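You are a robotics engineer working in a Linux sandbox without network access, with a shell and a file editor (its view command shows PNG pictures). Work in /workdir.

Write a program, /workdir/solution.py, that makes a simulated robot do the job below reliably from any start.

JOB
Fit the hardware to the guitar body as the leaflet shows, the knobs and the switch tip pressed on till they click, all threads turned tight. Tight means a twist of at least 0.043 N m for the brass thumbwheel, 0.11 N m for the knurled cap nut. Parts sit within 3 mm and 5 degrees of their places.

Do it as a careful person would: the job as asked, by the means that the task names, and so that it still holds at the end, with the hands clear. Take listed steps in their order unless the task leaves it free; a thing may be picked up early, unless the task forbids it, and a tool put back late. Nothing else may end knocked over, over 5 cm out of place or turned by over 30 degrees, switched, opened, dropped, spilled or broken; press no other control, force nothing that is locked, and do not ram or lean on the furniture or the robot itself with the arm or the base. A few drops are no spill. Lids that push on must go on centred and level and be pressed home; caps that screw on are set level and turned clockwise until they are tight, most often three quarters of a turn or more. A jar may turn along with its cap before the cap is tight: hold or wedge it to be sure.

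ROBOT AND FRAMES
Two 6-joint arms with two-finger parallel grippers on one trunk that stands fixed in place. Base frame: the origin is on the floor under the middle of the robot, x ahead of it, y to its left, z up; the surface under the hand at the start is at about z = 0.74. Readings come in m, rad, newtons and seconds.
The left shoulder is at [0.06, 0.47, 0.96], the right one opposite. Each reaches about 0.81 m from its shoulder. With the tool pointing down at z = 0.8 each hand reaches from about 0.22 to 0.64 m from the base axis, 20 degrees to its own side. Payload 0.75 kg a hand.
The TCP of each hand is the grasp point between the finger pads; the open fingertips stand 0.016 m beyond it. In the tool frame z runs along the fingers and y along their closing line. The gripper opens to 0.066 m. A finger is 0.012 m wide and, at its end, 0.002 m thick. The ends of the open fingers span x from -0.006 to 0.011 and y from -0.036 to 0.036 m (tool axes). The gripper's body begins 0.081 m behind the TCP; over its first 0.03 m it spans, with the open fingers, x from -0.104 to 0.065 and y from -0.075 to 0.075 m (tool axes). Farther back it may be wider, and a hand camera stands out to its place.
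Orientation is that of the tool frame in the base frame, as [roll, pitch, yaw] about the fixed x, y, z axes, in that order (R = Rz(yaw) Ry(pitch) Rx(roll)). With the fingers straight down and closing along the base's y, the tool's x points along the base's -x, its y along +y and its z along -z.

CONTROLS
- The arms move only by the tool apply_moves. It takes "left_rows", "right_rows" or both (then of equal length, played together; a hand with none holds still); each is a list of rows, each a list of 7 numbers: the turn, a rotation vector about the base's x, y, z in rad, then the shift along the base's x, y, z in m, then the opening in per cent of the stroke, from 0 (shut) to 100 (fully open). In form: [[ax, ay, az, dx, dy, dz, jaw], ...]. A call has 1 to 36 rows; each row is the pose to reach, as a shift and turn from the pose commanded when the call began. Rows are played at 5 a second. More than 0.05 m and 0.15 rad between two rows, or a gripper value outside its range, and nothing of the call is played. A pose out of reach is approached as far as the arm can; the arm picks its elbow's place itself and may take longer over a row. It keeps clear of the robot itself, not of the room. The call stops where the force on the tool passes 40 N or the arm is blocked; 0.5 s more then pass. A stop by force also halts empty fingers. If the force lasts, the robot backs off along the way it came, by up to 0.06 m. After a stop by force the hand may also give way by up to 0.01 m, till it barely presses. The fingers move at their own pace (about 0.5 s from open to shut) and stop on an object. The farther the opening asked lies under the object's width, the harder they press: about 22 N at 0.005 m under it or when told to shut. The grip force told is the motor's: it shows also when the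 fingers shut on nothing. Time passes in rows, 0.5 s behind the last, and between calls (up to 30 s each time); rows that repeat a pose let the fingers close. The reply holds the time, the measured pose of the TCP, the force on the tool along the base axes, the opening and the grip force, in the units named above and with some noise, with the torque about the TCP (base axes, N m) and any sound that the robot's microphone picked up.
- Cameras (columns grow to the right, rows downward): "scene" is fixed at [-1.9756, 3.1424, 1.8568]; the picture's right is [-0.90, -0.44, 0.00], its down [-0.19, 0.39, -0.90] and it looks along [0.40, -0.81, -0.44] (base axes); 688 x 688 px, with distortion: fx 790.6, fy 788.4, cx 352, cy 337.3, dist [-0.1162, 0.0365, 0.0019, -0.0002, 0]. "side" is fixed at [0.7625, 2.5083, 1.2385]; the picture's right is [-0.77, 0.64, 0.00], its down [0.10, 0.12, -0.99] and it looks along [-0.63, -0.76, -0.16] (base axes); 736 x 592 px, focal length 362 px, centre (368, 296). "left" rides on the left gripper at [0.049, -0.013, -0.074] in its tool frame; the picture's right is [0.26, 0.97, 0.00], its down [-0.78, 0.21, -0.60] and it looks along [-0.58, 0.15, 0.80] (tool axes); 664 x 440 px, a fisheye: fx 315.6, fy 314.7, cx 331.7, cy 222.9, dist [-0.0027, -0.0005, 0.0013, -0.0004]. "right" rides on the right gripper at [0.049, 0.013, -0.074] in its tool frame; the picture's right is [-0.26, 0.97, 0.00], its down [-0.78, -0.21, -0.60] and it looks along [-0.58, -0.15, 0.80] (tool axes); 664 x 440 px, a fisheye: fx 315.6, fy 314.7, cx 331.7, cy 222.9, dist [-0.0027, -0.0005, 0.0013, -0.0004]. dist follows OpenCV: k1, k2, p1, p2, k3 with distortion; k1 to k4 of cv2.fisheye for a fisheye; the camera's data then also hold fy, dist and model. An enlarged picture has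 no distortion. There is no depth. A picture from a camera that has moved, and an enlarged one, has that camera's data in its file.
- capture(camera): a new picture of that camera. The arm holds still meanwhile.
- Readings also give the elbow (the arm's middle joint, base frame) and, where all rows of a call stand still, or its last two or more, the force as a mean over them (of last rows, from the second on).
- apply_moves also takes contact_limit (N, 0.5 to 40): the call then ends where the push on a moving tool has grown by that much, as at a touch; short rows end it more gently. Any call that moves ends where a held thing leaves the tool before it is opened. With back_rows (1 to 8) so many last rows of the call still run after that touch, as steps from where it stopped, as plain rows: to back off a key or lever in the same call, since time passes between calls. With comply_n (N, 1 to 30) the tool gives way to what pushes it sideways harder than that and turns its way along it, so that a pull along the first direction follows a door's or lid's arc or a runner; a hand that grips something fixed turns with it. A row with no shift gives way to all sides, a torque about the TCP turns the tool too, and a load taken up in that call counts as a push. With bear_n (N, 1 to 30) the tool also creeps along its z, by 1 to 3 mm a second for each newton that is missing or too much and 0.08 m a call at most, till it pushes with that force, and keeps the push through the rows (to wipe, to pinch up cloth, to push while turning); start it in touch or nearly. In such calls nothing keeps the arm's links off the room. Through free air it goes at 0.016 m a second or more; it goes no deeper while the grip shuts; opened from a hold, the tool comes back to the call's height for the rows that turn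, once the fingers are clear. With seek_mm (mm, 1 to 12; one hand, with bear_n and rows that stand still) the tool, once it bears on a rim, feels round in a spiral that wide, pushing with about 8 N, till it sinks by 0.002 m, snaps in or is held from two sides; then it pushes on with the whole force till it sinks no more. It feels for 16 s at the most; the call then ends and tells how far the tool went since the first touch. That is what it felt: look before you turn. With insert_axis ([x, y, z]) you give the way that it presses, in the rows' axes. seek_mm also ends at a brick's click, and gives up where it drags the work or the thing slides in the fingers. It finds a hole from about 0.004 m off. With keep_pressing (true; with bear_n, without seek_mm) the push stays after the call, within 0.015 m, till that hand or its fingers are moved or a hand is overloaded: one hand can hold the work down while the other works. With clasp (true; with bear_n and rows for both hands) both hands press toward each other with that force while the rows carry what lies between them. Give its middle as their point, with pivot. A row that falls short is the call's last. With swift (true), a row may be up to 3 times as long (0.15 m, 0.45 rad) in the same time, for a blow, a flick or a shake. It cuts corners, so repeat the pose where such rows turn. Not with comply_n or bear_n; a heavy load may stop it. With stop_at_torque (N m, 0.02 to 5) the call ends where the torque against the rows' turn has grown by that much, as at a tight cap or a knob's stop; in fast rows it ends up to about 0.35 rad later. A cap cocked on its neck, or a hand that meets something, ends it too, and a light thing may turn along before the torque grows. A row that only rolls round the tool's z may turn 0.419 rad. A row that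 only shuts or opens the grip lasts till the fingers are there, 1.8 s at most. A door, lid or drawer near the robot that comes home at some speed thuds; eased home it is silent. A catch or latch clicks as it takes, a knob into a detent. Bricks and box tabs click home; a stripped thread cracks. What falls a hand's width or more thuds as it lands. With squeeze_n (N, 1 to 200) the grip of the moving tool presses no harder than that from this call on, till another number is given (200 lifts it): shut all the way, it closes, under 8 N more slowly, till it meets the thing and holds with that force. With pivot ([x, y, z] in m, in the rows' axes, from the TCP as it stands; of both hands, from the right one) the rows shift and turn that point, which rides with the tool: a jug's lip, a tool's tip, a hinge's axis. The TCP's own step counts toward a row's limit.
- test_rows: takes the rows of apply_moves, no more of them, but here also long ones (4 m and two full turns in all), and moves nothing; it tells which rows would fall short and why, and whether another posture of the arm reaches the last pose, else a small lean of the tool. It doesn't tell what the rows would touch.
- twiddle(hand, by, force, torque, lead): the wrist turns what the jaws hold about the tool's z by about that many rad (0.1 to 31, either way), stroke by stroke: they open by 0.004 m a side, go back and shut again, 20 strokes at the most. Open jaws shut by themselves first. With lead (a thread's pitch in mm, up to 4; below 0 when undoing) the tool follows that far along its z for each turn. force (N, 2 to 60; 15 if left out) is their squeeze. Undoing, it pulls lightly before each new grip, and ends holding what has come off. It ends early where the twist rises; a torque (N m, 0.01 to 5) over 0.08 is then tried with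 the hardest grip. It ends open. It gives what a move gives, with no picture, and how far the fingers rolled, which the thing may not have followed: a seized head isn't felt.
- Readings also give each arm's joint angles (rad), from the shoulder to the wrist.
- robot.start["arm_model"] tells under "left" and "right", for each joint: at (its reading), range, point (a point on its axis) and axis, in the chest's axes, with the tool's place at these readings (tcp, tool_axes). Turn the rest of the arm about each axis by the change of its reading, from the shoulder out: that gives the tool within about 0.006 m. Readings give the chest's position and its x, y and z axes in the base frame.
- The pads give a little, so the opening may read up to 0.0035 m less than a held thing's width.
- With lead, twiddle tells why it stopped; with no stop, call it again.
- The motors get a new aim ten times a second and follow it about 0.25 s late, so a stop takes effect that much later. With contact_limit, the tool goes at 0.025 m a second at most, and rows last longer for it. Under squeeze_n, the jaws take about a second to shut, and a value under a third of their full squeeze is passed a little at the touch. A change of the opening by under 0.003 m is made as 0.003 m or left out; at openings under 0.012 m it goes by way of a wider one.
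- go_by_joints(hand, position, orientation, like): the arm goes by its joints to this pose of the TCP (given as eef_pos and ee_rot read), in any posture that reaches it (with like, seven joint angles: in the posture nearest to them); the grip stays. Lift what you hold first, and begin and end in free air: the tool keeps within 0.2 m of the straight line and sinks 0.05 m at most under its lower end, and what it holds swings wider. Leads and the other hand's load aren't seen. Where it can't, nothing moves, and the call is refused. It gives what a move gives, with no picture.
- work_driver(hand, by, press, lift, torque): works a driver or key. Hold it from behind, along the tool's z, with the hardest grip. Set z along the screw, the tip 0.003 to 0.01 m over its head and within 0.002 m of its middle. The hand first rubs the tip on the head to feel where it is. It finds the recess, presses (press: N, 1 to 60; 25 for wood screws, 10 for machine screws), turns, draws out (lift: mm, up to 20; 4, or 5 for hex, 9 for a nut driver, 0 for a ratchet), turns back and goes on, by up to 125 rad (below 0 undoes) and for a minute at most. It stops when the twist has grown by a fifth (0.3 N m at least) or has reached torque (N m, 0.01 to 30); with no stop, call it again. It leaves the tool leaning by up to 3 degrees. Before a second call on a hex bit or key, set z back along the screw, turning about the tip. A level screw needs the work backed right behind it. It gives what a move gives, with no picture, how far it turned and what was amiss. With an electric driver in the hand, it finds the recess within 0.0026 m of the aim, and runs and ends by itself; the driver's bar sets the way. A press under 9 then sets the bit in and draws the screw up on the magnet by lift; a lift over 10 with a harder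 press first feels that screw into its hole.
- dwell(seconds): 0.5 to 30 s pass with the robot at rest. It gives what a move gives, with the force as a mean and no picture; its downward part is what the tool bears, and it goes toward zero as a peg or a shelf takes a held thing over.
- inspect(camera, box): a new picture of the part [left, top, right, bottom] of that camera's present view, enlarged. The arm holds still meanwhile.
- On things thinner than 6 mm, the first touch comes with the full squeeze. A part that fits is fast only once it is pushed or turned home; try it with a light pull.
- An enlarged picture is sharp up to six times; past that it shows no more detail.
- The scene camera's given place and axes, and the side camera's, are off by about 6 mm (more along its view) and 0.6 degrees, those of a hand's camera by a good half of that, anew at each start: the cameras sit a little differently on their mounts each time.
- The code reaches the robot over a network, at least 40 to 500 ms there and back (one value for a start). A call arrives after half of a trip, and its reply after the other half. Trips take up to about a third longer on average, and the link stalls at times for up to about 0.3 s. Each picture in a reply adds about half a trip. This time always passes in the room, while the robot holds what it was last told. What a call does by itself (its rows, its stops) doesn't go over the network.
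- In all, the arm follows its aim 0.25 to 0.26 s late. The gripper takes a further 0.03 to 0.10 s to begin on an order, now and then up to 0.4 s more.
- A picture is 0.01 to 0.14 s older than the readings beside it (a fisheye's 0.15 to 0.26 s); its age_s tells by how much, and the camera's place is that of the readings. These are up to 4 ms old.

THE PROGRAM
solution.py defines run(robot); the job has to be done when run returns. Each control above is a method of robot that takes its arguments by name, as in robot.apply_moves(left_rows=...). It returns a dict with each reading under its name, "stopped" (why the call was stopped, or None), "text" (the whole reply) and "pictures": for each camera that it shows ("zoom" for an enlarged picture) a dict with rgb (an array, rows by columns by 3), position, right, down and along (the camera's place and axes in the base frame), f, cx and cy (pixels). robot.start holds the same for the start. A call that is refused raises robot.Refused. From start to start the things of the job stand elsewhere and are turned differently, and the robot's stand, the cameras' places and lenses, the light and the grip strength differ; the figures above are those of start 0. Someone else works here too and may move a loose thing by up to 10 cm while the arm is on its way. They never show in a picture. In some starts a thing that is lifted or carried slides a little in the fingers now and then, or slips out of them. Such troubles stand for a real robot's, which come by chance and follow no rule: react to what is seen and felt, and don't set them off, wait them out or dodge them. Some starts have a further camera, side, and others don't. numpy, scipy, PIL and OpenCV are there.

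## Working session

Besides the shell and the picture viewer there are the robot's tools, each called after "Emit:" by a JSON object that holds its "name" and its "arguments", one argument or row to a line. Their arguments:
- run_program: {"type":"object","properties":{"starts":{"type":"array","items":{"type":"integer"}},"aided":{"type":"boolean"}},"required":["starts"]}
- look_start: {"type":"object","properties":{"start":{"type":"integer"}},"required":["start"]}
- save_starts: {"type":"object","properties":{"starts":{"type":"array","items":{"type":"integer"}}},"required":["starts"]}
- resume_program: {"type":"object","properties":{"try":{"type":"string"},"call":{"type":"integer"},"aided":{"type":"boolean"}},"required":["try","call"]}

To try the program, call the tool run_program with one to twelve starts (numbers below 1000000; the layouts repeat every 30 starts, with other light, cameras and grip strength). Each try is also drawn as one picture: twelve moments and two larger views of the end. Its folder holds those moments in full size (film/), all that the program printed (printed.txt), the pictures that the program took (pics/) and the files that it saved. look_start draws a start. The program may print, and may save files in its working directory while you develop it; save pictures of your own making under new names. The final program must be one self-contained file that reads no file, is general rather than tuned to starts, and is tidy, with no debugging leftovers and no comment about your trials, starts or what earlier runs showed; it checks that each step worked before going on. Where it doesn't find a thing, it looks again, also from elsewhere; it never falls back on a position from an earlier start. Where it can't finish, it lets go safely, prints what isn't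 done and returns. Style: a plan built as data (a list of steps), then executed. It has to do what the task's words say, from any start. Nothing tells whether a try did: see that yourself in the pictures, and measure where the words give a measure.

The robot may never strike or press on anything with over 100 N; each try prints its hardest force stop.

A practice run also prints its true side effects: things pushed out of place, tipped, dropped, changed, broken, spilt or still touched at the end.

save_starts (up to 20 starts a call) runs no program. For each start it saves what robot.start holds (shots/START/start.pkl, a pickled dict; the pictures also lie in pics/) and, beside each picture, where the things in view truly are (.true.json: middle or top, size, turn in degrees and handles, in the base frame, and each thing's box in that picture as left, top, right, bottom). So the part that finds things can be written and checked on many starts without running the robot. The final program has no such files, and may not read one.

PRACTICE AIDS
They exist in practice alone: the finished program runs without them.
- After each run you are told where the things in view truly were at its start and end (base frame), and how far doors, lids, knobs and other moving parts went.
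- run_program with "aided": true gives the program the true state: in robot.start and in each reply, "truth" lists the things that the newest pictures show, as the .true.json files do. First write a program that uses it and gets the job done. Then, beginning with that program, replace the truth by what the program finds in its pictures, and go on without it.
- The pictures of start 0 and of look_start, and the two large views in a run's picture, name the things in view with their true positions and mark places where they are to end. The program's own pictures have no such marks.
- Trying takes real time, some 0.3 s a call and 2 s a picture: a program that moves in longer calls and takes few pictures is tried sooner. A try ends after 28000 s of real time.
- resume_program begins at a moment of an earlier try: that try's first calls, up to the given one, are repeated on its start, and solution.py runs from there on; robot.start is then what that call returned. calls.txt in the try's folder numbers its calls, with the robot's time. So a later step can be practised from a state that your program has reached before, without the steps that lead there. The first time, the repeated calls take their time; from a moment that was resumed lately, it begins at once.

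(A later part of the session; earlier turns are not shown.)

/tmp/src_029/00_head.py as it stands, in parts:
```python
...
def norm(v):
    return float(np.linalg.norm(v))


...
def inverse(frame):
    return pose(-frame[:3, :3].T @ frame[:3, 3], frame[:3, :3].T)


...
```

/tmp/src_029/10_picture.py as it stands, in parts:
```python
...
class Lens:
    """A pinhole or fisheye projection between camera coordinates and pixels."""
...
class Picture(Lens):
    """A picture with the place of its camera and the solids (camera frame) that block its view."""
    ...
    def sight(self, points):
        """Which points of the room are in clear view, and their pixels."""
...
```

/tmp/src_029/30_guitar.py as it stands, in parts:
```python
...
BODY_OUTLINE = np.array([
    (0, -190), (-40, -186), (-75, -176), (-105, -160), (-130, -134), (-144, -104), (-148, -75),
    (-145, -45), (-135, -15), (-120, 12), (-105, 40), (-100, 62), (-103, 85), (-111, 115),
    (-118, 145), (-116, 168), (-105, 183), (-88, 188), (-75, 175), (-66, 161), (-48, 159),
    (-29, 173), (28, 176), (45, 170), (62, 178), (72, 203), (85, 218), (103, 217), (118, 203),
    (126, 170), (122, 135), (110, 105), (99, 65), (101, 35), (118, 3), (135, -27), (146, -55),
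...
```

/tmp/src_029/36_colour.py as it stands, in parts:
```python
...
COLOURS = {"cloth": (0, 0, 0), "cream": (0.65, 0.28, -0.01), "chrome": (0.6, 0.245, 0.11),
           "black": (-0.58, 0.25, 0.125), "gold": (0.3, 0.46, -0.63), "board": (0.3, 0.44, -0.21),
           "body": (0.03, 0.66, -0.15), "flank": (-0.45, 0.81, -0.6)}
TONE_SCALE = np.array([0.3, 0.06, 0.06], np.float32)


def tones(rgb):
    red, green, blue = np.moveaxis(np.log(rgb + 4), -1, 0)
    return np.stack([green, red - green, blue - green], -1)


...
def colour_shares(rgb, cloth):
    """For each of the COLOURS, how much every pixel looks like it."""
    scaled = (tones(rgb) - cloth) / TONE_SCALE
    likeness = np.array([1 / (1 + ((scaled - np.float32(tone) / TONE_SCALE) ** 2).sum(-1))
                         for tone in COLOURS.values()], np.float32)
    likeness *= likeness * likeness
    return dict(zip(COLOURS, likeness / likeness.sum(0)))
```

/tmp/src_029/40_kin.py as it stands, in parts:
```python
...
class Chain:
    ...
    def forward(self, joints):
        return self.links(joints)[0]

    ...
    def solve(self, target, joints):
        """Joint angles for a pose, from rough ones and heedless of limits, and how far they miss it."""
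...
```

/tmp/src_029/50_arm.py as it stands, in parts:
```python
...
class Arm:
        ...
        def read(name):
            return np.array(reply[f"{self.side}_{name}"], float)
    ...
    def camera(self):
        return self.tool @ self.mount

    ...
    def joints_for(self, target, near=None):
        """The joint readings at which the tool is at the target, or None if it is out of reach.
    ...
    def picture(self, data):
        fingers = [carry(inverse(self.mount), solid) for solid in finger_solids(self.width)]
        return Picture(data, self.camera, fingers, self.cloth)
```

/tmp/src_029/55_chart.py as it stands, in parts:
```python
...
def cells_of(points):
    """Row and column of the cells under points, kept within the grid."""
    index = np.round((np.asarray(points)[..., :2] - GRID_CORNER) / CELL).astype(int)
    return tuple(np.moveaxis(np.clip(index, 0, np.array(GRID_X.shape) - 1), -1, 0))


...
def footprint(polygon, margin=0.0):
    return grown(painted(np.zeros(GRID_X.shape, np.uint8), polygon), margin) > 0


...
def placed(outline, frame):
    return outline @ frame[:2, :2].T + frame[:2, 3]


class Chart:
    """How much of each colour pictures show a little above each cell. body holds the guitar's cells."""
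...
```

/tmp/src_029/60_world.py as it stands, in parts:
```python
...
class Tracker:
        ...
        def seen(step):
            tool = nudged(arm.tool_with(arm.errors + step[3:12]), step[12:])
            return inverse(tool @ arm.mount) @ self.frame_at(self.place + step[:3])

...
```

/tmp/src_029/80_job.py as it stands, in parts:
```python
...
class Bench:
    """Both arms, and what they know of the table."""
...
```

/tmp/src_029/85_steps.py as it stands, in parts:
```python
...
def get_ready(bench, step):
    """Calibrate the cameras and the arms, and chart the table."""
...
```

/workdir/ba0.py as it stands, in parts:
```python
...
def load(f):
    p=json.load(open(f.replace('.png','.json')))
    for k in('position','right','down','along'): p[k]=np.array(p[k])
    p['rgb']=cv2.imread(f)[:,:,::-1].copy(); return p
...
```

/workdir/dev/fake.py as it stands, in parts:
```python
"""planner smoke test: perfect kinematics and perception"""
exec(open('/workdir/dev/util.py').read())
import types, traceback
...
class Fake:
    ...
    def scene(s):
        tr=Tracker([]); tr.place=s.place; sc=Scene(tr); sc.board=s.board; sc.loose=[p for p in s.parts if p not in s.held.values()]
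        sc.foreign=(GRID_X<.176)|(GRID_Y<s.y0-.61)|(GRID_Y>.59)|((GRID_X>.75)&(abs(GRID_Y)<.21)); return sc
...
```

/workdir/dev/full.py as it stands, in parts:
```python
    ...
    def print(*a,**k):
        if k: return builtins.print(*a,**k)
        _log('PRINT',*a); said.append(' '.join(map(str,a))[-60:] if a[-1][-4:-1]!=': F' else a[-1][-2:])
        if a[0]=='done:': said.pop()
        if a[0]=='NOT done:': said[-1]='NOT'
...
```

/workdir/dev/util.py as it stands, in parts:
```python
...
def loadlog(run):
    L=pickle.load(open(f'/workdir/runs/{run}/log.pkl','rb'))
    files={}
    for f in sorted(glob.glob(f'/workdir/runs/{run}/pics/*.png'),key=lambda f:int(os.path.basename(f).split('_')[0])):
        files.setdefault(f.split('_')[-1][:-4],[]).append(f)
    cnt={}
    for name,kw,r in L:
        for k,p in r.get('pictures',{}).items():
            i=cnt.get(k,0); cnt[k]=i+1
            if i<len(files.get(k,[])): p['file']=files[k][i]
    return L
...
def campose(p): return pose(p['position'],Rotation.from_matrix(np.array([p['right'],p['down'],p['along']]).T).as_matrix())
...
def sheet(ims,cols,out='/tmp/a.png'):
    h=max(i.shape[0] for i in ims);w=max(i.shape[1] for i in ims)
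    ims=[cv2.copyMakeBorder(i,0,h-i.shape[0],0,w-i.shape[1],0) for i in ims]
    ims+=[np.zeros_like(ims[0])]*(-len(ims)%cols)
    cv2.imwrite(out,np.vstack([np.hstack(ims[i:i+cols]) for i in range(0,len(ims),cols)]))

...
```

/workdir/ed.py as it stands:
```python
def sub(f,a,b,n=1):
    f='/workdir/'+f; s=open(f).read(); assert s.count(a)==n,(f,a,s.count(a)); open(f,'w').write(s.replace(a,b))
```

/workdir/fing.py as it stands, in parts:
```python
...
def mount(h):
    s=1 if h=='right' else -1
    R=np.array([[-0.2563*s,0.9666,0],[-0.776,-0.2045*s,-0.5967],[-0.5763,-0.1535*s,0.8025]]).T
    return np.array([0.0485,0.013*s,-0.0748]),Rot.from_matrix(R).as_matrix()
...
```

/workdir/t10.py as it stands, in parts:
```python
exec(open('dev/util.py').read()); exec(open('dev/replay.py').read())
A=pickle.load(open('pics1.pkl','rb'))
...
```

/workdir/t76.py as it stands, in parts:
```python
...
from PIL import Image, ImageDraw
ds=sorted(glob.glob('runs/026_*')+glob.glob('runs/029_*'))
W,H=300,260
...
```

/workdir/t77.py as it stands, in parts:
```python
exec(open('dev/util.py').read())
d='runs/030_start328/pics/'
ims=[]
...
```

```bash
cd /workdir; sed -n 135,273p src/50_arm.py; cat src/40_kin.py
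```

```text
        """The command that brings the joints to these readings when they come in a direction."""
        return self.chain.forward(joints - self.sag(joints) - self.bias + FRICTION_LAG * direction)

    def jump(self, target):
        """Go to a pose by the joints. This also makes the commanded pose known again."""
        joints = self.joints_for(target)
        if joints is None:
            raise Trouble(f"the {self.side} hand can't reach a pose")
        joints = np.clip(joints, *(self.chain.limits + (0.02, -0.02)).T)
        self.bias[:] = 0
        command = self.aim(joints, np.clip((joints - self.joints) / 0.004, -1, 1))
        try:
            self.note(self.robot.go_by_joints(
                hand=self.side, position=command[:3, 3].tolist(),
                orientation=Rotation.from_matrix(command[:3, :3]).as_euler("xyz").tolist(),
                like=np.insert(joints, 2, 0.0).tolist()))
            self.command = None if self.reply["stopped"] else command
            self.check_hold()
        except self.robot.Refused:
            count = int(abs(joints - self.joints).max() / 0.1) + 1
            self.play([self.aim(between, 0) for between in np.linspace(self.joints, joints, count + 1)[1:]])
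        if self.reply["stopped"]:
            raise Trouble(f"the {self.side} hand was stopped on its way")

    def play(self, commands, **options):
        """Play commanded poses as rows, in as many calls as that takes."""
        if self.command is None:
            self.command = self.aim(self.joints, 0)
        commands = [row for pair in zip([self.command] + commands, commands) for row in rows_between(*pair)]
        for first in range(0, len(commands), 36):
            part = commands[first:first + 36]
            steps = [difference(command, self.command) for command in part]
            rows = [[*map(float, step[3:]), *map(float, step[:3]), 100 * self.jaw / STROKE]
                    for step in steps]
            self.note(self.robot.apply_moves(**{f"{self.side}_rows": rows}, **options))
            self.command = None if self.reply["stopped"] else part[-1]
            self.check_hold()
            if self.reply["stopped"]:
                break
        return self.reply

    def check_hold(self):
        if self.held and self.width < self.held.kind.least_width - 6 * MM:
            name, self.held = self.held.kind.name, None
            raise Trouble(f"the {name} slipped out of the fingers")

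    def follow(self, targets, hold=1, keen=None, roughly=False, press=0.0, **options):
        """Pass through poses, a row each, making up for sag and friction, and pressing down with a force.

        Friction is made up for in full where a joint turns by keen or more in a row. Going roughly,
        the wrist's joints turn evenly through its stretched pose, where they would else whirl round."""
        joints = [self.joints]
        for target in [self.drawn_in(target, -1 * MM) for target in targets[:-1]] + targets[-1:]:
            joints.append(self.joints_for(target, joints[-1]))
            if joints[-1] is None:
                raise Trouble(f"the {self.side} hand can't follow a way")
        joints = np.array(joints)
        if roughly and (abs(joints[:, 4]).min() < 0.15 or np.ptp(joints[:, 3]) > 0.6):
            direct = self.joints_for(targets[-1], self.joints)
            end = joints[-1] if direct is None else direct
            joints[:, 3:] = np.linspace(self.joints[3:], end[3:], len(joints))
        if roughly:
            joints[1:, 3:] = np.clip(joints[1:, 3:], *self.chain.limits[3:].T)
        if not self.chain.allows(joints[1:], -0.03):
            raise Trouble(f"a joint of the {self.side} arm is at its end")
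        directions = np.clip(np.diff(joints, axis=0) / (keen or 0.002 / len(targets)), -1, 1)
        strain = -press * self.chain.jacobian(joints[-1])[2] / STIFFNESS
        commands = [self.aim(*pair) for pair in zip(joints[1:] + strain, directions)]
        self.play(commands + commands[-1:] * hold, **options)

    def move(self, target, step=25 * MM, hold=1, **options):
        """Go straight to a pose. Returns what is still missing."""
        start = self.tool
        way = difference(target, start)
        count = int(max(norm(way[:3]) / step, norm(way[3:]) / (4 * step))) + 1
        self.follow([nudged(start, way * (i + 1) / count) for i in range(count)], hold, **options)
        return difference(target, self.tool)

    def travel(self, target):
        """Go to a pose in free air: straight if it is near, else over the top of everything."""
        way = difference(target, self.tool)
        if norm(way[:2]) > 0.03 or norm(way[3:]) > 0.3:
            self.rise()
            self.jump(self.above(target))
        if norm(difference(target, self.tool)[:3]) > 8 * MM:
            self.move(target, roughly=True)
        else:
            self.rest()

    def rise(self):
        if self.above(self.tool)[2, 3] > self.tool[2, 3] + 12 * MM:
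            self.move(self.above(self.tool), 35 * MM, hold=0, roughly=True)

    def stands_on_something(self, miss):
        """Whether the hand, which misses its target by a step, is held up from below."""
        return miss[2] < -1.2 * MM and self.force[2] > 7

    def settle(self, target, sideways=1 * MM, height=1.5 * MM, step=12 * MM, tries=7):
        """Move to a pose in free air and repeat that until the readings agree with it or it is blocked."""
        for leniency in 1.2 ** np.arange(tries):
            miss = self.move(target, step)
            if self.reply["stopped"] or miss[2] < -9 * MM or self.stands_on_something(miss):
                break
            self.bias += 0.3 * np.clip(self.joints - self.joints_for(target, self.joints), -0.01, 0.01)
            if norm(miss[:2]) < leniency * sideways and abs(miss[2]) < leniency * height:
                break
        return miss

    def grip(self, width, rows=4, **options):
        """Set the opening while the arm rests in the middle of its friction."""
        self.jaw = width
        return self.play([self.aim(self.joints, 0)] * rows, **options)

    def holds_fast(self):
        """Whether the held part resists a light pull."""
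        height = self.tool[2, 3]
        self.move(raised(self.tool, 5.5 * MM), 3 * MM)
        return self.tool[2, 3] - height < 2.3 * MM

    def rest(self, seconds=0.5):
        return self.note(self.robot.dwell(seconds=seconds))

    def look(self, points=None):
        """A picture from the hand's camera, enlarged to the given points if there are any."""
        if points is None:
            data = self.robot.capture(camera=self.side)["pictures"][self.side]
        else:
            pixels = self.lens.pixels(carry(inverse(self.camera), points))
            half = np.clip(np.ptp(pixels, axis=0).max() / 2 + 6, 50, 219)
            middle = np.clip((pixels.min(0) + pixels.max(0)) / 2, half, self.lens.size - half)
            box = [int(v) for v in np.r_[middle - half, middle + half]]
            data = self.robot.inspect(camera=self.side, box=box)["pictures"]["zoom"]
        return self.picture(data)

    def picture(self, data):
        fingers = [carry(inverse(self.mount), solid) for solid in finger_solids(self.width)]
        return Picture(data, self.camera, fingers, self.cloth)


# ---------------------------------------------------------------- arm kinematics

MOVING_JOINTS = [0, 1, 3, 4, 5, 6]


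class Chain:
    """The six joints of an arm, from the model that the robot gives at the start."""

    def __init__(self, model, chest):
        def column(name):
            return np.array(model[name], float)[MOVING_JOINTS]
        self.at, self.limits, self.axes = column("at"), column("range"), unit(column("axis"))
        self.points = carry(chest, column("point"))
        self.axes = self.axes @ chest[:3, :3].T
        self.tool = chest @ pose(model["tcp"], from_axes(*model["tool_axes"]))
        self.shoulder = self.points[1]

    def links(self, joints):
        """The tool's pose, and every joint's axis and a point on it."""
        frame, axes, points = np.eye(4), np.zeros((6, 3)), np.zeros((6, 3))
        for i in range(6):
            axes[i], points[i] = frame[:3, :3] @ self.axes[i], carry(frame, self.points[i])
            rotation = turn(self.axes[i] * (joints[i] - self.at[i]))
            frame = frame @ pose(self.points[i] - rotation @ self.points[i], rotation)
        return frame @ self.tool, axes, points

    def forward(self, joints):
        return self.links(joints)[0]

    def jacobian(self, joints):
        tool, axes, points = self.links(joints)
        return np.c_[np.cross(axes, tool[:3, 3] - points), axes].T

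    def solve(self, target, joints):
        """Joint angles for a pose, from rough ones and heedless of limits, and how far they miss it."""
        joints = np.array(joints, float)
        for _ in range(50):
            miss = difference(target, self.forward(joints))
            if abs(miss).max() < 1e-6:
                break
            slope = self.jacobian(joints)
            step = np.linalg.solve(slope.T @ slope + 1e-6 * np.eye(6), slope.T @ miss)
            joints += step * min(1, 0.3 / abs(step).max())
            joints[:3] = np.clip(joints[:3], *self.limits[:3].T)
        return joints, float(abs(miss).max())

    def allows(self, joints, margin=0.0):
        return bool(np.all((joints > self.limits[:, 0] + margin) & (joints < self.limits[:, 1] - margin)))
```

```bash
cd /workdir; cat > dev/replay.py <<'EOF'
"""Replay step 0 of a final-build run from its saved pictures."""
exec(open('/workdir/dev/util.py').read())
def loadpic(p):
    j=json.load(open(p[:-3]+'json')); j['rgb']=cv2.imread(p)[:,:,::-1]; return j
def replay(run,upto=None):
    d=f'/workdir/runs/{run}/pics/'
    S=pickle.load(open('/workdir/shots/328/start.pkl','rb'))
    files=sorted(glob.glob(d+'*.png'),key=lambda f:int(os.path.basename(f).split('_')[0]))
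    class R: start=S; Refused=Exception
    b=Bench(R)
    nominal={s:a.mount.copy() for s,a in b.arms.items()}
    for s,a in b.arms.items():
        a.lens=Lens(loadpic(d+f'000_{s}.png'))
    queue=[f for f in files if not os.path.basename(f).startswith('000')]
    b.queue=queue; b.seen=[]
    def patch(a):
        def goto(target,*x,**k):
            j=a.joints_for(target)
            if j is not None: a.joints=j
        a.jump=a.travel=goto
        a.rise=lambda:None
        def grip(w,*x,**k): a.jaw=w
        a.grip=grip
        def look(points=None):
            f=queue.pop(0); data=loadpic(f); assert (points is None)==('zoom' not in f),f
            if points is None:
                a.joints=a.chain.solve(campose(data)@inverse(nominal[a.side]),a.joints)[0]
            else:
                # enlarged pictures are turned toward their box: keep the place, and the planned turn
                want=a.chain.forward(a.joints)@nominal[a.side]; c=campose(data)
                a.joints=a.chain.solve(c@inverse(nominal[a.side]),a.joints)[0]
            p=a.picture(data); p.file=f; b.seen.append(p); return p
        a.look=look
    for a in b.arms.values(): patch(a)
    return b
EOF
cat > t78.py <<'EOF'
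exec(open('dev/replay.py').read())
b=replay('030_start328')
get_ready(b,None)
print([os.path.basename(p.file) for p in b.seen]); print(b.tracker.place,[a.errors for a in b.arms.values()],[a.cloth for a in b.arms.values()])
for p in b.scene.loose: print(p.kind.name,p.middle,round(p.merit,2))
ch=Chart(b.seen[-10:],footprint(placed(BODY_OUTLINE,b.scene.guitar)))
cols={"cloth":(40,90,40),"cream":(150,255,255),"chrome":(255,255,255),"black":(0,0,0),"gold":(0,180,255),"board":(80,150,200),"body":(30,60,200),"flank":(0,0,100)}
im=sum(ch.shares[k][...,None]*np.array(v) for k,v in cols.items()).astype(np.uint8)
im2=im.copy(); im2[b.scene.foreign]=(255,0,255)
sheet([cv2.resize(i[::-1,::-1],None,fx=1.6,fy=1.6) for i in (im,im2)],1)
for k in cols: print(k, ch.shares[k][cells_of((.405,.454))])
EOF
OMP_NUM_THREADS=2 python3 t78.py
```

```text
['003_left.png', '007_right.png', '011_right.png', '015_zoom.png', '019_zoom.png', '022_zoom.png', '029_zoom.png', '033_zoom.png', '036_zoom.png', '041_left.png', '045_left.png', '048_left.png', '052_left.png', '055_left.png', '059_right.png', '063_right.png', '066_right.png', '070_right.png', '073_right.png']
[ 0.573 -0.04  -0.004] [array([-0.018,  0.008, -0.018,  0.092, -0.023,  0.034,  0.001,  0.003, -0.002]), array([-0.002,  0.008, -0.006, -0.029,  0.004,  0.047, -0.001, -0.003, -0.001])] [array([ 4.895, -0.155, -0.259], dtype=float32), array([ 4.754, -0.135, -0.281], dtype=float32)]
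black pickup [0.338 0.072 0.752] 0.86
tailpiece [0.52  0.236 0.746] 0.91
bridge [0.664 0.336 0.744] 0.72
knob [ 0.37  -0.358  0.748] 0.88
knob [ 0.654 -0.346  0.748] 0.85
thumbwheel [ 0.45  -0.276  0.754] 0.8
thumbwheel [ 0.442 -0.322  0.754] 0.77
cap nut [ 0.58  -0.416  0.746] 0.77
cap nut [ 0.392 -0.358  0.746] 0.77
switch tip [ 0.67  -0.452  0.748] 0.67
switch tip [0.38  0.432 0.748] 0.39
switch tip [0.45  0.446 0.748] 0.32
switch tip [0.4   0.434 0.748] 0.32
switch tip [0.374 0.45  0.748] 0.31
cloth 0.0019276108
cream 0.23509894
chrome 0.76116526
black 0.0015728027
gold 2.934948e-06
board 0.00020654385
body 2.5083027e-05
flank 7.758025e-07
```

View /tmp/a.png

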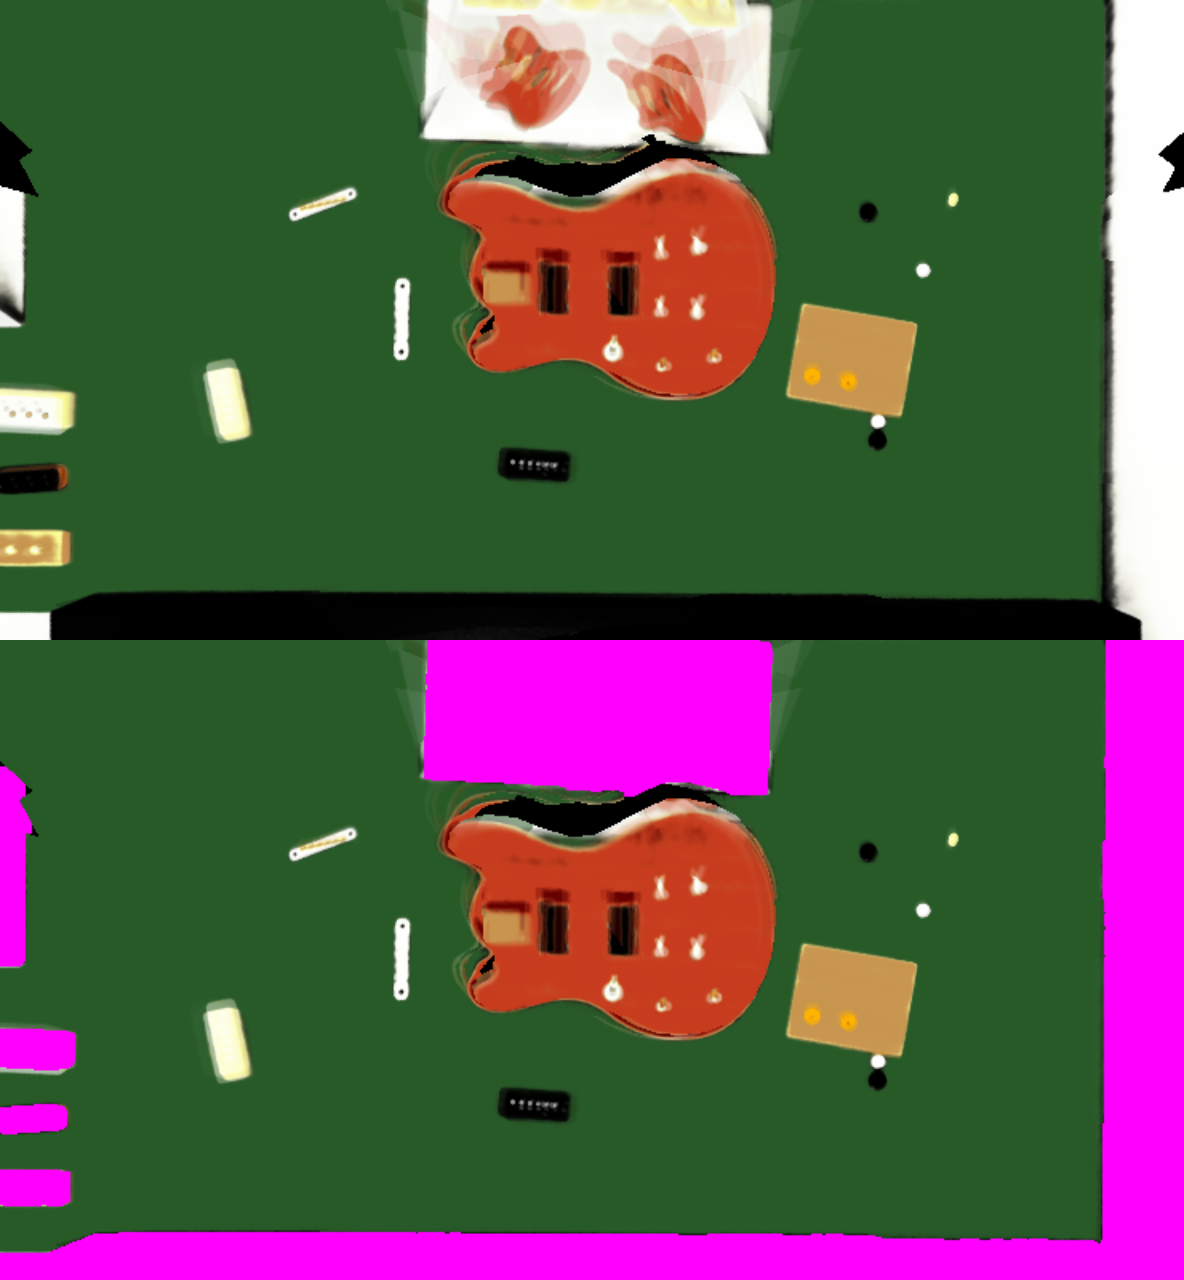

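```bash
cd /workdir; cat src/35_parts.py; cat > t79.py <<'EOF'
exec(open('dev/replay.py').read())
from multiprocessing import Pool
def one(run):
    try:
        b=replay(run); get_ready(b,None)
    except Exception as e: return run,None
    return run,dict(pics=[(p.file,p.camera,p.blockers,p.cloth) for p in b.seen[-10:]],place=b.tracker.place,loose=[(p.kind.name,p.frame,p.merit) for p in b.scene.loose])
runs=sorted(os.path.basename(d) for d in glob.glob('runs/026_*')+glob.glob('runs/029_*')+glob.glob('runs/030_*'))
with Pool(4) as P: out=dict(P.map(one,runs))
pickle.dump(out,open('/tmp/replays.pkl','wb'))
for r,o in out.items():
    if o is None: print(r,'failed'); continue
    print(r[4:],np.exp(o['pics'][0][3][0]).round(),np.exp(o['pics'][-1][3][0]).round(),' '.join('%s%.2f'%(k.split()[-1][:3] if 'pickup' not in k else k[:2],m) for k,f,m in o['loose']))
EOF
nproc; time OMP_NUM_THREADS=1 python3 t79.py
```

```text
# ---------------------------------------------------------------- the loose parts
# A part's frame lies in the middle of its foot, with z up and x along its length.

def lathe(*profile):
    """Points on a turned part, from pairs of radius and height in mm."""
    return np.vstack([circle(Z * z, radius, around(32)) for radius, z in profile]) * MM


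def slab(half_length, half_width, corner, height, chamfer):
    """Points on a block with round corners, from its sizes in mm."""
    quarter = np.linspace(-1, 1, 7) * np.pi / 4
    return np.vstack([circle((x * (half_length - corner), y * (half_width - corner), z),
                             corner - inset, np.arctan2(y, x) + quarter)
                      for inset, z in ((0, 0), (0, height - chamfer), (chamfer, height))
                      for x in (1, -1) for y in (1, -1)]) * MM


@dataclass(eq=False)
class Kind:
    """A kind of part. Its rings are circles on its top or foot: x, height and radius in mm.

    The fingertips stay at grip_height over its foot. A crest stands up between a bar's holes.
    On its back it comes to rest at a roll of upset degrees."""
    name: str
    side: str
    colours: list
    solid: np.ndarray
    rings: list
    grip_height: float
    crest: float = 0.0
    upset: float = 180.0
    count: int = 1

    def __post_init__(self):
        self.half_length, self.half_width, self.height = self.solid.max(0)
        self.round = self.half_length < 1.1 * self.half_width
        self.middle = Z * self.height / 2
        self.least_width = 2 * self.half_width if self.round else self.height

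    def outline(self, frame):
        """Its outline at a pose in the camera frame. Chrome flanks mirror the table and hardly show."""
        facing = unit(inverse(frame)[:3, 3])[2]
        shown = (self.solid[:, 2] > 0) == (facing > 0)
        solid = self.solid[shown] if self.crest and abs(facing) > 0.4 else self.solid
        return silhouette_edges(solid, frame, 60, ANY)

    def marks(self, frame):
        """Those of its rings that face the camera."""
        out, eye = NO_EDGES, inverse(frame)[:3, 3]
        for x, height, radius in self.rings:
            centre = np.array([x, 0, height]) * MM
            if unit(eye - centre)[2] * (1 if height else -1) > 0.25:
                out += ring_edges(centre, radius * MM, around(12 if radius < 5 else 20), ANY)
        return out

    def edges(self, frame):
        return self.outline(frame) + self.marks(frame)

    def top(self):
        """Only its top, for when the rest is sunk in."""
        return replace(self, solid=self.solid[self.solid[:, 2] > 0])

    def attitudes(self, yaw, uneven):
        """The ways in which it can come to rest, upright ones first. On uneven ground it may be cocked."""
        if self.round:
            return ([np.eye(3)] + [turn(X * np.pi)] * (self is not WHEEL)
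                    + [turn(Z * angle) @ turn(Y * tilt * DEG) for angle in around(12)
                       for tilt in (90, 35)[:1 + uneven]])
        return [turn(Z * (yaw + twist * DEG)) @ turn(X * roll * DEG)
                for roll in (0, 90, -90, self.upset, -self.upset) for twist in (0, -6, 6)]

    def resting(self, place, rotation, floor):
        """Its pose with its middle over a place and its lowest point on a floor."""
        frame = pose(np.r_[place[:2], 0] - rotation @ self.middle, rotation)
        points = np.vstack([self.solid, Z * (self.height + self.crest)])
        return raised(frame, floor - carry(frame, points)[:, 2].min())


PICKUP_SOLID = slab(43.1, 17.5, 5, 25, 1)
POLE_PITCH = 10.3
POLES = [(POLE_PITCH * i, 25.6, 2.4) for i in np.arange(6) - 2.5]

WHEEL = Kind("thumbwheel", "right", ["gold"], lathe((9.1, 0), (9.55, 0.5), (9.55, 6.9), (9.1, 7.4)),
             [(0, z, radius) for z in (0, 7.4) for radius in (3.58, 9.1)], 1 * MM, count=2)
NUT = Kind("cap nut", "right", ["chrome"], lathe((9, 0), (8.8, 9.7), (8, 11.2), (3.7, 12.8)),
           [(0, 0, 3.3)], 2 * MM, count=2)
KNOB = Kind("knob", "right", ["black"], lathe((11.36, 0), (11.4, 13.6), (10.2, 15.3), (5.8, 16.4)),
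            [(0, 0, 3.3)], 3.5 * MM, count=2)
TIP = Kind("switch tip", "right", ["cream"], lathe((5.5, 0), (5.6, 12.6), (4.8, 15), (2.7, 16.6)),
           [(0, 0, 2.3)], 3 * MM)
BRIDGE = Kind("bridge", "left", ["chrome", "cream", "gold"], slab(44, 6.9, 6.89, 9, 0.7),
              [(x, z, 2.8) for x in (-37, 37) for z in (0, 9)], 1.5 * MM, 5 * MM, 130)
TAILPIECE = Kind("tailpiece", "left", ["chrome", "cream", "gold"], slab(51, 8.75, 8.74, 11.7, 0.8),
                 [(x, z, 3.3) for x in (-41, 41) for z in (0, 11.7)], 2 * MM, 3.3 * MM, 166)
CREAM_PICKUP = Kind("cream pickup", "left", ["cream"], PICKUP_SOLID, POLES, 14.5 * MM)
BLACK_PICKUP = Kind("black pickup", "left", ["black"], PICKUP_SOLID, POLES, 14.5 * MM)
LOOKALIKES = [[CREAM_PICKUP], [BLACK_PICKUP], [TAILPIECE, BRIDGE], [KNOB], [WHEEL], [NUT, TIP]]


@dataclass(eq=False)
class Part:
    """A part at a pose, and how well the pictures bear that out."""
    kind: Kind
    frame: np.ndarray
    merit: float = 1.0

    @property
    def middle(self):
        return carry(self.frame, self.kind.middle)

    @property
    def solid(self):
        return carry(self.frame, self.kind.solid)

    @property
    def envelope(self):
        """A convex solid that takes in its crest, too."""
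        crest = self.kind.solid[self.kind.solid[:, 2] > 0] * (0.68, 0.8, 1) + Z * self.kind.crest
        return carry(self.frame, np.vstack([self.kind.solid, crest]))

    @property
    def tilt(self):
        return angle_between(self.frame[:3, 2], Z)

    @property
    def lying(self):
        return bool(abs(self.frame[2, 2]) < (0.6 if self.kind.round else 0.75))

    @property
    def all_round(self):
        """Whether it is the same from every side."""
        return self.kind.round and abs(self.frame[2, 2]) > 0.93

    @property
    def heading(self):
        """The azimuth of the line across which it is gripped."""
        if self.kind.round:
            return 0.0 if self.all_round else float(np.arctan2(self.frame[1, 2], self.frame[0, 2]))
        return yaw_of(self.frame)

    @property
    def width(self):
        return self.kind.height + self.kind.crest / 2 if self.lying and not self.kind.round else (
            2 * self.kind.half_width)

    def seen_from(self, frame):
        return Part(self.kind, frame @ self.frame, self.merit)

    def turned_over(self):
        return replace(self, frame=self.frame @ pose(Z * self.kind.height, turn(X * np.pi)))

    def shifted(self):
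        """A long part one pole piece farther either way, where its edges would look much the same."""
        return [] if self.kind.round else [
            replace(self, frame=self.frame @ pose(X * way * POLE_PITCH * MM)) for way in (1, -1)]

    def surroundings(self, margin):
        """Points that frame the part for an enlarged picture."""
        return np.vstack([self.solid[::4] + margin * way for way in (X, -X, Y, -Y)])


2
start300 116.0 90.0 cr0.79 bl0.78 tai0.88 bri0.71 kno0.83 kno0.83 thu0.80 thu0.76 tip0.83 nut0.78 nut0.77
start301 106.0 97.0 cr0.87 bl0.80 tai0.90 bri0.77 kno0.85 kno0.84 thu0.77 thu0.77 tip0.84 nut0.82 nut0.81
start302 104.0 94.0 cr0.88 bl0.77 tai0.89 bri0.85 kno0.85 kno0.82 thu0.82 thu0.81 tip0.75 nut0.73 nut0.61
start303 95.0 73.0 cr0.89 bl0.81 tai0.86 bri0.74 kno0.83 kno0.82 thu0.78 thu0.77 nut0.86 nut0.82 tip0.81
start304 124.0 97.0 cr0.78 bl0.87 tai0.88 bri0.79 kno0.84 kno0.79 thu0.77 thu0.76 nut0.80 tip0.75 nut0.62
start305 117.0 102.0 cr0.89 bl0.83 tai0.86 bri0.86 kno0.84 kno0.83 thu0.81 thu0.73 nut0.86 tip0.85 nut0.83
start309 108.0 91.0 cr0.86 bl0.83 tai0.94 bri0.73 kno0.88 kno0.84 thu0.82 thu0.76 tip0.82 nut0.81 nut0.79
start315 104.0 120.0 cr0.82 bl0.80 tai0.89 bri0.75 kno0.87 kno0.84 thu0.80 thu0.78 nut0.76 nut0.75 tip0.67
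start317 91.0 91.0 cr0.80 bl0.83 tai0.91 bri0.83 kno0.87 kno0.85 thu0.75 thu0.74 nut0.78 tip0.75 nut0.60
start318 102.0 103.0 cr0.87 bl0.76 tai0.83 bri0.75 kno0.85 kno0.81 thu0.80 thu0.78 nut0.81 tip0.81 nut0.79
start306 106.0 107.0 cr0.89 bl0.78 tai0.87 bri0.77 kno0.87 kno0.84 thu0.77 thu0.73 tip0.74 nut0.74 nut0.72
start307 108.0 81.0 cr0.88 bl0.73 tai0.90 bri0.78 kno0.85 kno0.84 thu0.86 thu0.85 tip0.91 nut0.80 nut0.80
start308 148.0 106.0 cr0.54 bl0.77 tai0.81 bri0.72 kno0.86 kno0.83 thu0.77 thu0.76 nut0.85 tip0.76 nut0.65
start310 106.0 89.0 cr0.86 bl0.88 tai0.84 bri0.74 kno0.85 kno0.85 thu0.81 thu0.81 tip0.90 nut0.80 nut0.63
start311 117.0 94.0 cr0.87 bl0.86 tai0.93 bri0.68 kno0.85 kno0.82 thu0.82 thu0.80 nut0.82 tip0.80 nut0.78
start312 111.0 90.0 cr0.87 bl0.83 tai0.83 bri0.78 kno0.82 kno0.81 thu0.85 thu0.80 nut0.80 nut0.79 tip0.75
start313 106.0 107.0 cr0.90 bl0.83 tai0.86 bri0.68 kno0.87 kno0.85 thu0.77 thu0.74 nut0.78 nut0.78 tip0.72
start314 115.0 115.0 cr0.90 bl0.81 tai0.85 bri0.74 kno0.88 kno0.83 thu0.78 thu0.77 nut0.85 nut0.80 tip0.70
start316 115.0 103.0 cr0.89 bl0.77 tai0.90 bri0.81 kno0.89 kno0.85 thu0.83 thu0.75 nut0.84 nut0.79 tip0.67
start319 99.0 98.0 cr0.81 bl0.83 tai0.89 bri0.70 kno0.87 kno0.87 thu0.84 thu0.80 nut0.85 nut0.83 tip0.77
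start320 115.0 94.0 cr0.90 bl0.76 tai0.88 bri0.70 kno0.84 kno0.83 thu0.81 thu0.74 nut0.78 tip0.78 nut0.76
start321 94.0 93.0 cr0.80 bl0.82 tai0.90 bri0.75 kno0.90 kno0.83 thu0.79 thu0.75 tip0.75 nut0.63 nut0.55
start322 95.0 80.0 cr0.76 bl0.85 tai0.89 bri0.84 kno0.84 kno0.83 thu0.79 thu0.76 tip0.87 nut0.83 nut0.82
start323 96.0 93.0 cr0.90 bl0.85 tai0.91 bri0.75 kno0.87 kno0.86 thu0.83 thu0.82 nut0.85 nut0.84 tip0.76
start324 107.0 87.0 cr0.72 bl0.87 tai0.88 bri0.71 kno0.86 kno0.86 thu0.76 thu0.75 nut0.86 tip0.79 nut0.77
start325 101.0 86.0 cr0.83 bl0.87 tai0.89 bri0.73 kno0.85 kno0.82 kno0.31 thu0.79 thu0.78 tip0.85 nut0.81 nut0.77
start326 112.0 105.0 cr0.79 bl0.84 tai0.86 bri0.65 kno0.87 kno0.85 thu0.83 thu0.74 nut0.81 nut0.80 tip0.68
start327 100.0 90.0 cr0.79 bl0.80 bri0.84 tai0.82 kno0.85 kno0.85 thu0.74 thu0.73 nut0.76 tip0.75 nut0.69
start328 134.0 116.0 bl0.86 tai0.91 bri0.72 kno0.88 kno0.85 thu0.80 thu0.77 nut0.77 nut0.77 tip0.67 tip0.39 tip0.32 tip0.32 tip0.31
start329 107.0 86.0 cr0.90 bl0.79 bri0.84 tai0.78 kno0.88 kno0.84 thu0.83 thu0.80 nut0.88 nut0.83 tip0.81
start600017 109.0 103.0 cr0.80 bl0.83 tai0.90 bri0.74 kno0.88 kno0.85 thu0.75 thu0.73 nut0.81 tip0.78 nut0.56
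start70023 116.0 99.0 cr0.89 bl0.80 tai0.88 bri0.85 kno0.83 kno0.81 thu0.82 thu0.78 nut0.85 nut0.82 tip0.74
start80015 113.0 107.0 cr0.88 bl0.83 tai0.86 bri0.81 kno0.83 kno0.83 thu0.79 thu0.71 nut0.82 tip0.76 nut0.76
start90015 101.0 85.0 cr0.88 bl0.80 tai0.86 bri0.73 kno0.86 kno0.83 thu0.84 thu0.79 nut0.85 nut0.84 tip0.83
real	5m12.104s
user	9m55.972s
sys	0m9.999s
```

```bash
cd /workdir; cat > t80.py <<'EOF'
exec(open('dev/replay.py').read())
O=pickle.load(open('/tmp/replays.pkl','rb'))
def pics(r): return [Picture(loadpic(f),c,b,cl) for f,c,b,cl in O[r]['pics']]
if __name__=='__main__':
  for r,o in O.items():
    L=o['loose']; out=[]
    for name,z in (('cream pickup',.765),('tailpiece',.753),('switch tip',.752)):
        f=[f for k,f,m in L if k==name]
        place=np.r_[f[0][:2,3],z] if f else np.array([.41,.45,z])
        best=None
        for p in pics(r):
            seen,px=p.sight(place[None])
            d=norm(p.camera[:3,3]-place)
            if seen[0] and (best is None or d<best[0]): best=(d,p,px[0])
        d,p,px=best; k=1 if name=='switch tip' else 2 if name=='tailpiece' else 7
        u,v=px.round().astype(int); rgb=np.median(p.image[v-k:v+k+1,u-k:u+k+1].reshape(-1,3),0)
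        out.append('%s %s %s'%(name[:2],rgb.astype(int),(tones(rgb)-p.cloth).round(2)))
    print(r[9:].rjust(6),' | '.join(out))
EOF
OMP_NUM_THREADS=2 python3 t80.py
```

```text
   300 cr [219 208 171] [ 0.6   0.28 -0.  ] | ta [219 216 200] [0.64 0.24 0.11] | sw [190 173 136] [ 0.68  0.28 -0.02]
   301 cr [201 190 148] [ 0.61  0.29 -0.02] | ta [188 185 165] [0.58 0.25 0.11] | sw [187 178 143] [0.63 0.29 0.  ]
   302 cr [218 203 162] [0.69 0.28 0.  ] | ta [222 215 194] [0.74 0.24 0.12] | sw [220 196 152] [0.75 0.28 0.01]
   303 cr [198 189 149] [ 0.71  0.29 -0.01] | ta [176 175 155] [0.63 0.25 0.1 ] | sw [160 144 110] [ 0.7   0.3  -0.03]
   304 cr [226 236 198] [ 0.66  0.29 -0.01] | ta [226 247 240] [0.71 0.25 0.14] | sw [249 232 179] [ 0.89  0.27 -0.01]
   305 cr [235 214 168] [ 0.62  0.28 -0.  ] | ta [222 209 186] [0.6  0.25 0.12] | sw [209 197 154] [ 0.67  0.29 -0.02]
   309 cr [208 194 152] [0.6  0.28 0.  ] | ta [240 234 210] [0.79 0.24 0.13] | sw [184 172 132] [ 0.66  0.29 -0.02]
   315 cr [226 210 160] [0.72 0.27 0.  ] | ta [203 195 166] [0.65 0.24 0.11] | sw [220 199 148] [ 0.52  0.28 -0.03]
   317 cr [175 162 123] [ 0.6   0.29 -0.01] | ta [177 171 148] [0.65 0.25 0.12] | sw [165 153 113] [ 0.54  0.28 -0.04]
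   318 cr [223 211 167] [0.75 0.29 0.  ] | ta [199 195 172] [0.67 0.25 0.11] | sw [214 197 150] [ 0.67  0.29 -0.02]
   306 cr [230 215 170] [ 0.73  0.29 -0.01] | ta [215 209 187] [0.7  0.25 0.11] | sw [197 187 151] [0.58 0.28 0.  ]
   307 cr [205 188 149] [ 0.57  0.28 -0.02] | ta [174 165 147] [0.45 0.25 0.09] | sw [167 144 108] [ 0.61  0.29 -0.03]
   308 cr [255 247 184] [0.53 0.19 0.01] | ta [255 254 216] [0.56 0.16 0.14] | sw [249 226 168] [0.77 0.24 0.01]
   310 cr [221 195 157] [ 0.63  0.29 -0.01] | ta [177 162 145] [0.45 0.25 0.09] | sw [194 180 149] [ 0.73  0.28 -0.02]
   311 cr [218 197 150] [ 0.54  0.28 -0.02] | ta [255 251 233] [0.78 0.2  0.18] | sw [175 164 127] [ 0.58  0.28 -0.  ]
   312 cr [224 191 140] [0.56 0.28 0.  ] | ta [227 202 168] [0.62 0.24 0.12] | sw [192 181 138] [ 0.72  0.28 -0.01]
   313 cr [229 208 163] [ 0.69  0.29 -0.  ] | ta [198 186 164] [0.58 0.25 0.11] | sw [219 194 147] [ 0.61  0.28 -0.02]
   314 cr [232 216 167] [ 0.65  0.29 -0.  ] | ta [213 205 179] [0.6  0.26 0.12] | sw [240 232 178] [ 0.72  0.29 -0.01]
   316 cr [227 213 163] [ 0.64  0.27 -0.01] | ta [234 228 199] [0.71 0.24 0.12] | sw [214 195 145] [ 0.66  0.28 -0.01]
   319 cr [190 171 134] [ 0.57  0.28 -0.  ] | ta [236 223 197] [0.83 0.23 0.11] | sw [193 176 133] [ 0.61  0.28 -0.03]
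   320 cr [237 211 163] [ 0.63  0.29 -0.01] | ta [183 170 146] [0.42 0.25 0.1 ] | sw [186 171 134] [ 0.62  0.3  -0.01]
   321 cr [194 178 136] [0.66 0.29 0.  ] | ta [191 181 156] [0.68 0.26 0.12] | sw [188 174 135] [0.65 0.29 0.01]
   322 cr [254 214 157] [0.83 0.25 0.02] | ta [215 183 150] [0.68 0.24 0.13] | sw [206 176 133] [0.81 0.29 0.01]
   323 cr [203 184 143] [ 0.67  0.29 -0.01] | ta [210 199 176] [0.75 0.25 0.12] | sw [180 162 121] [ 0.57  0.28 -0.04]
   324 cr [222 209 163] [0.69 0.25 0.01] | ta [202 190 165] [0.59 0.25 0.12] | sw [212 186 134] [ 0.79  0.29 -0.01]
   325 cr [193 178 137] [ 0.59  0.27 -0.  ] | ta [194 184 159] [0.62 0.25 0.11] | sw [196 178 133] [ 0.75  0.28 -0.04]
   326 cr [209 198 157] [0.59 0.27 0.01] | ta [183 177 156] [0.48 0.25 0.11] | sw [226 204 159] [0.69 0.26 0.03]
   327 cr [210 189 149] [ 0.66  0.28 -0.  ] | ta [207 194 171] [0.69 0.24 0.11] | sw [189 173 138] [ 0.68  0.27 -0.01]
   328 cr [248 232 186] [0.57 0.22 0.04] | ta [236 220 190] [0.52 0.22 0.12] | sw [255 233 182] [0.71 0.22 0.04]
   329 cr [182 171 131] [ 0.49  0.28 -0.01] | ta [189 185 163] [0.57 0.24 0.13] | sw [153 150 110] [ 0.58  0.28 -0.03]
600017 cr [187 168 131] [ 0.46  0.28 -0.01] | ta [228 214 189] [0.69 0.24 0.11] | sw [202 188 150] [ 0.62  0.28 -0.02]
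 70023 cr [227 216 166] [ 0.64  0.27 -0.  ] | ta [227 221 192] [0.67 0.24 0.12] | sw [204 189 143] [ 0.67  0.29 -0.02]
 80015 cr [214 192 146] [ 0.55  0.27 -0.  ] | ta [217 201 173] [0.59 0.24 0.12] | sw [255 231 172] [ 0.79  0.23 -0.01]
 90015 cr [232 198 141] [ 0.69  0.29 -0.01] | ta [190 168 135] [0.53 0.25 0.11] | sw [177 158 112] [ 0.64  0.29 -0.03]
```

```bash
cd /workdir; grep -n "colours" src/*.py | grep -v "picture.colours\|self.colours(" ; python3 - <<'EOF'
from ed import sub
sub('src/36_colour.py','''TONE_SCALE = np.array([0.3, 0.06, 0.06], np.float32)
''','''TONE_SCALE = np.array([0.3, 0.06, 0.06], np.float32)
GLARE = 215     # from this level on, a pixel's red may have been cut off
''')
sub('src/36_colour.py','''    scaled = (tones(rgb) - cloth) / TONE_SCALE
''','''    scaled = tones(rgb) - cloth
    scaled[(rgb[..., 0] > GLARE) & (scaled[..., 1] < COLOURS["cream"][1]), 1] = COLOURS["cream"][1]
    scaled /= TONE_SCALE
''')
EOF
cat ed.py
```

```text
src/10_picture.py:48:    def colours(self, pixels, image=None):
src/30_guitar.py:107:            if "black" in part.kind.colours:
src/35_parts.py:26:    colours: list
src/36_colour.py:1:# ---------------------------------------------------------------- colours
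src/37_recognise.py:4:    """How much of what is in view of a part has its colours."""
src/37_recognise.py:11:    return float(sum(shares[colour] for colour in part.kind.colours).mean())
src/55_chart.py:69:    def matches(self, colours, outline, yaws, free, gap, stride=1, seen=0.8):
src/55_chart.py:70:        """Places on free cells where colours fill an outline and end there: rows of merit, x, y, yaw."""
src/55_chart.py:71:        layer = np.dstack([sum(self.shares[colour] for colour in colours), np.float32(self.seen)])
src/55_chart.py:98:            kind.colours, shadow(kind.solid), [0] if kind.round else around(60)[:30], free, kind.height / 5)]
src/65_scene.py:119:            if any(kind.colours == ["black"] for kind in kinds):
def sub(f,a,b,n=1):
    f='/workdir/'+f; s=open(f).read(); assert s.count(a)==n,(f,a,s.count(a)); open(f,'w').write(s.replace(a,b))
```

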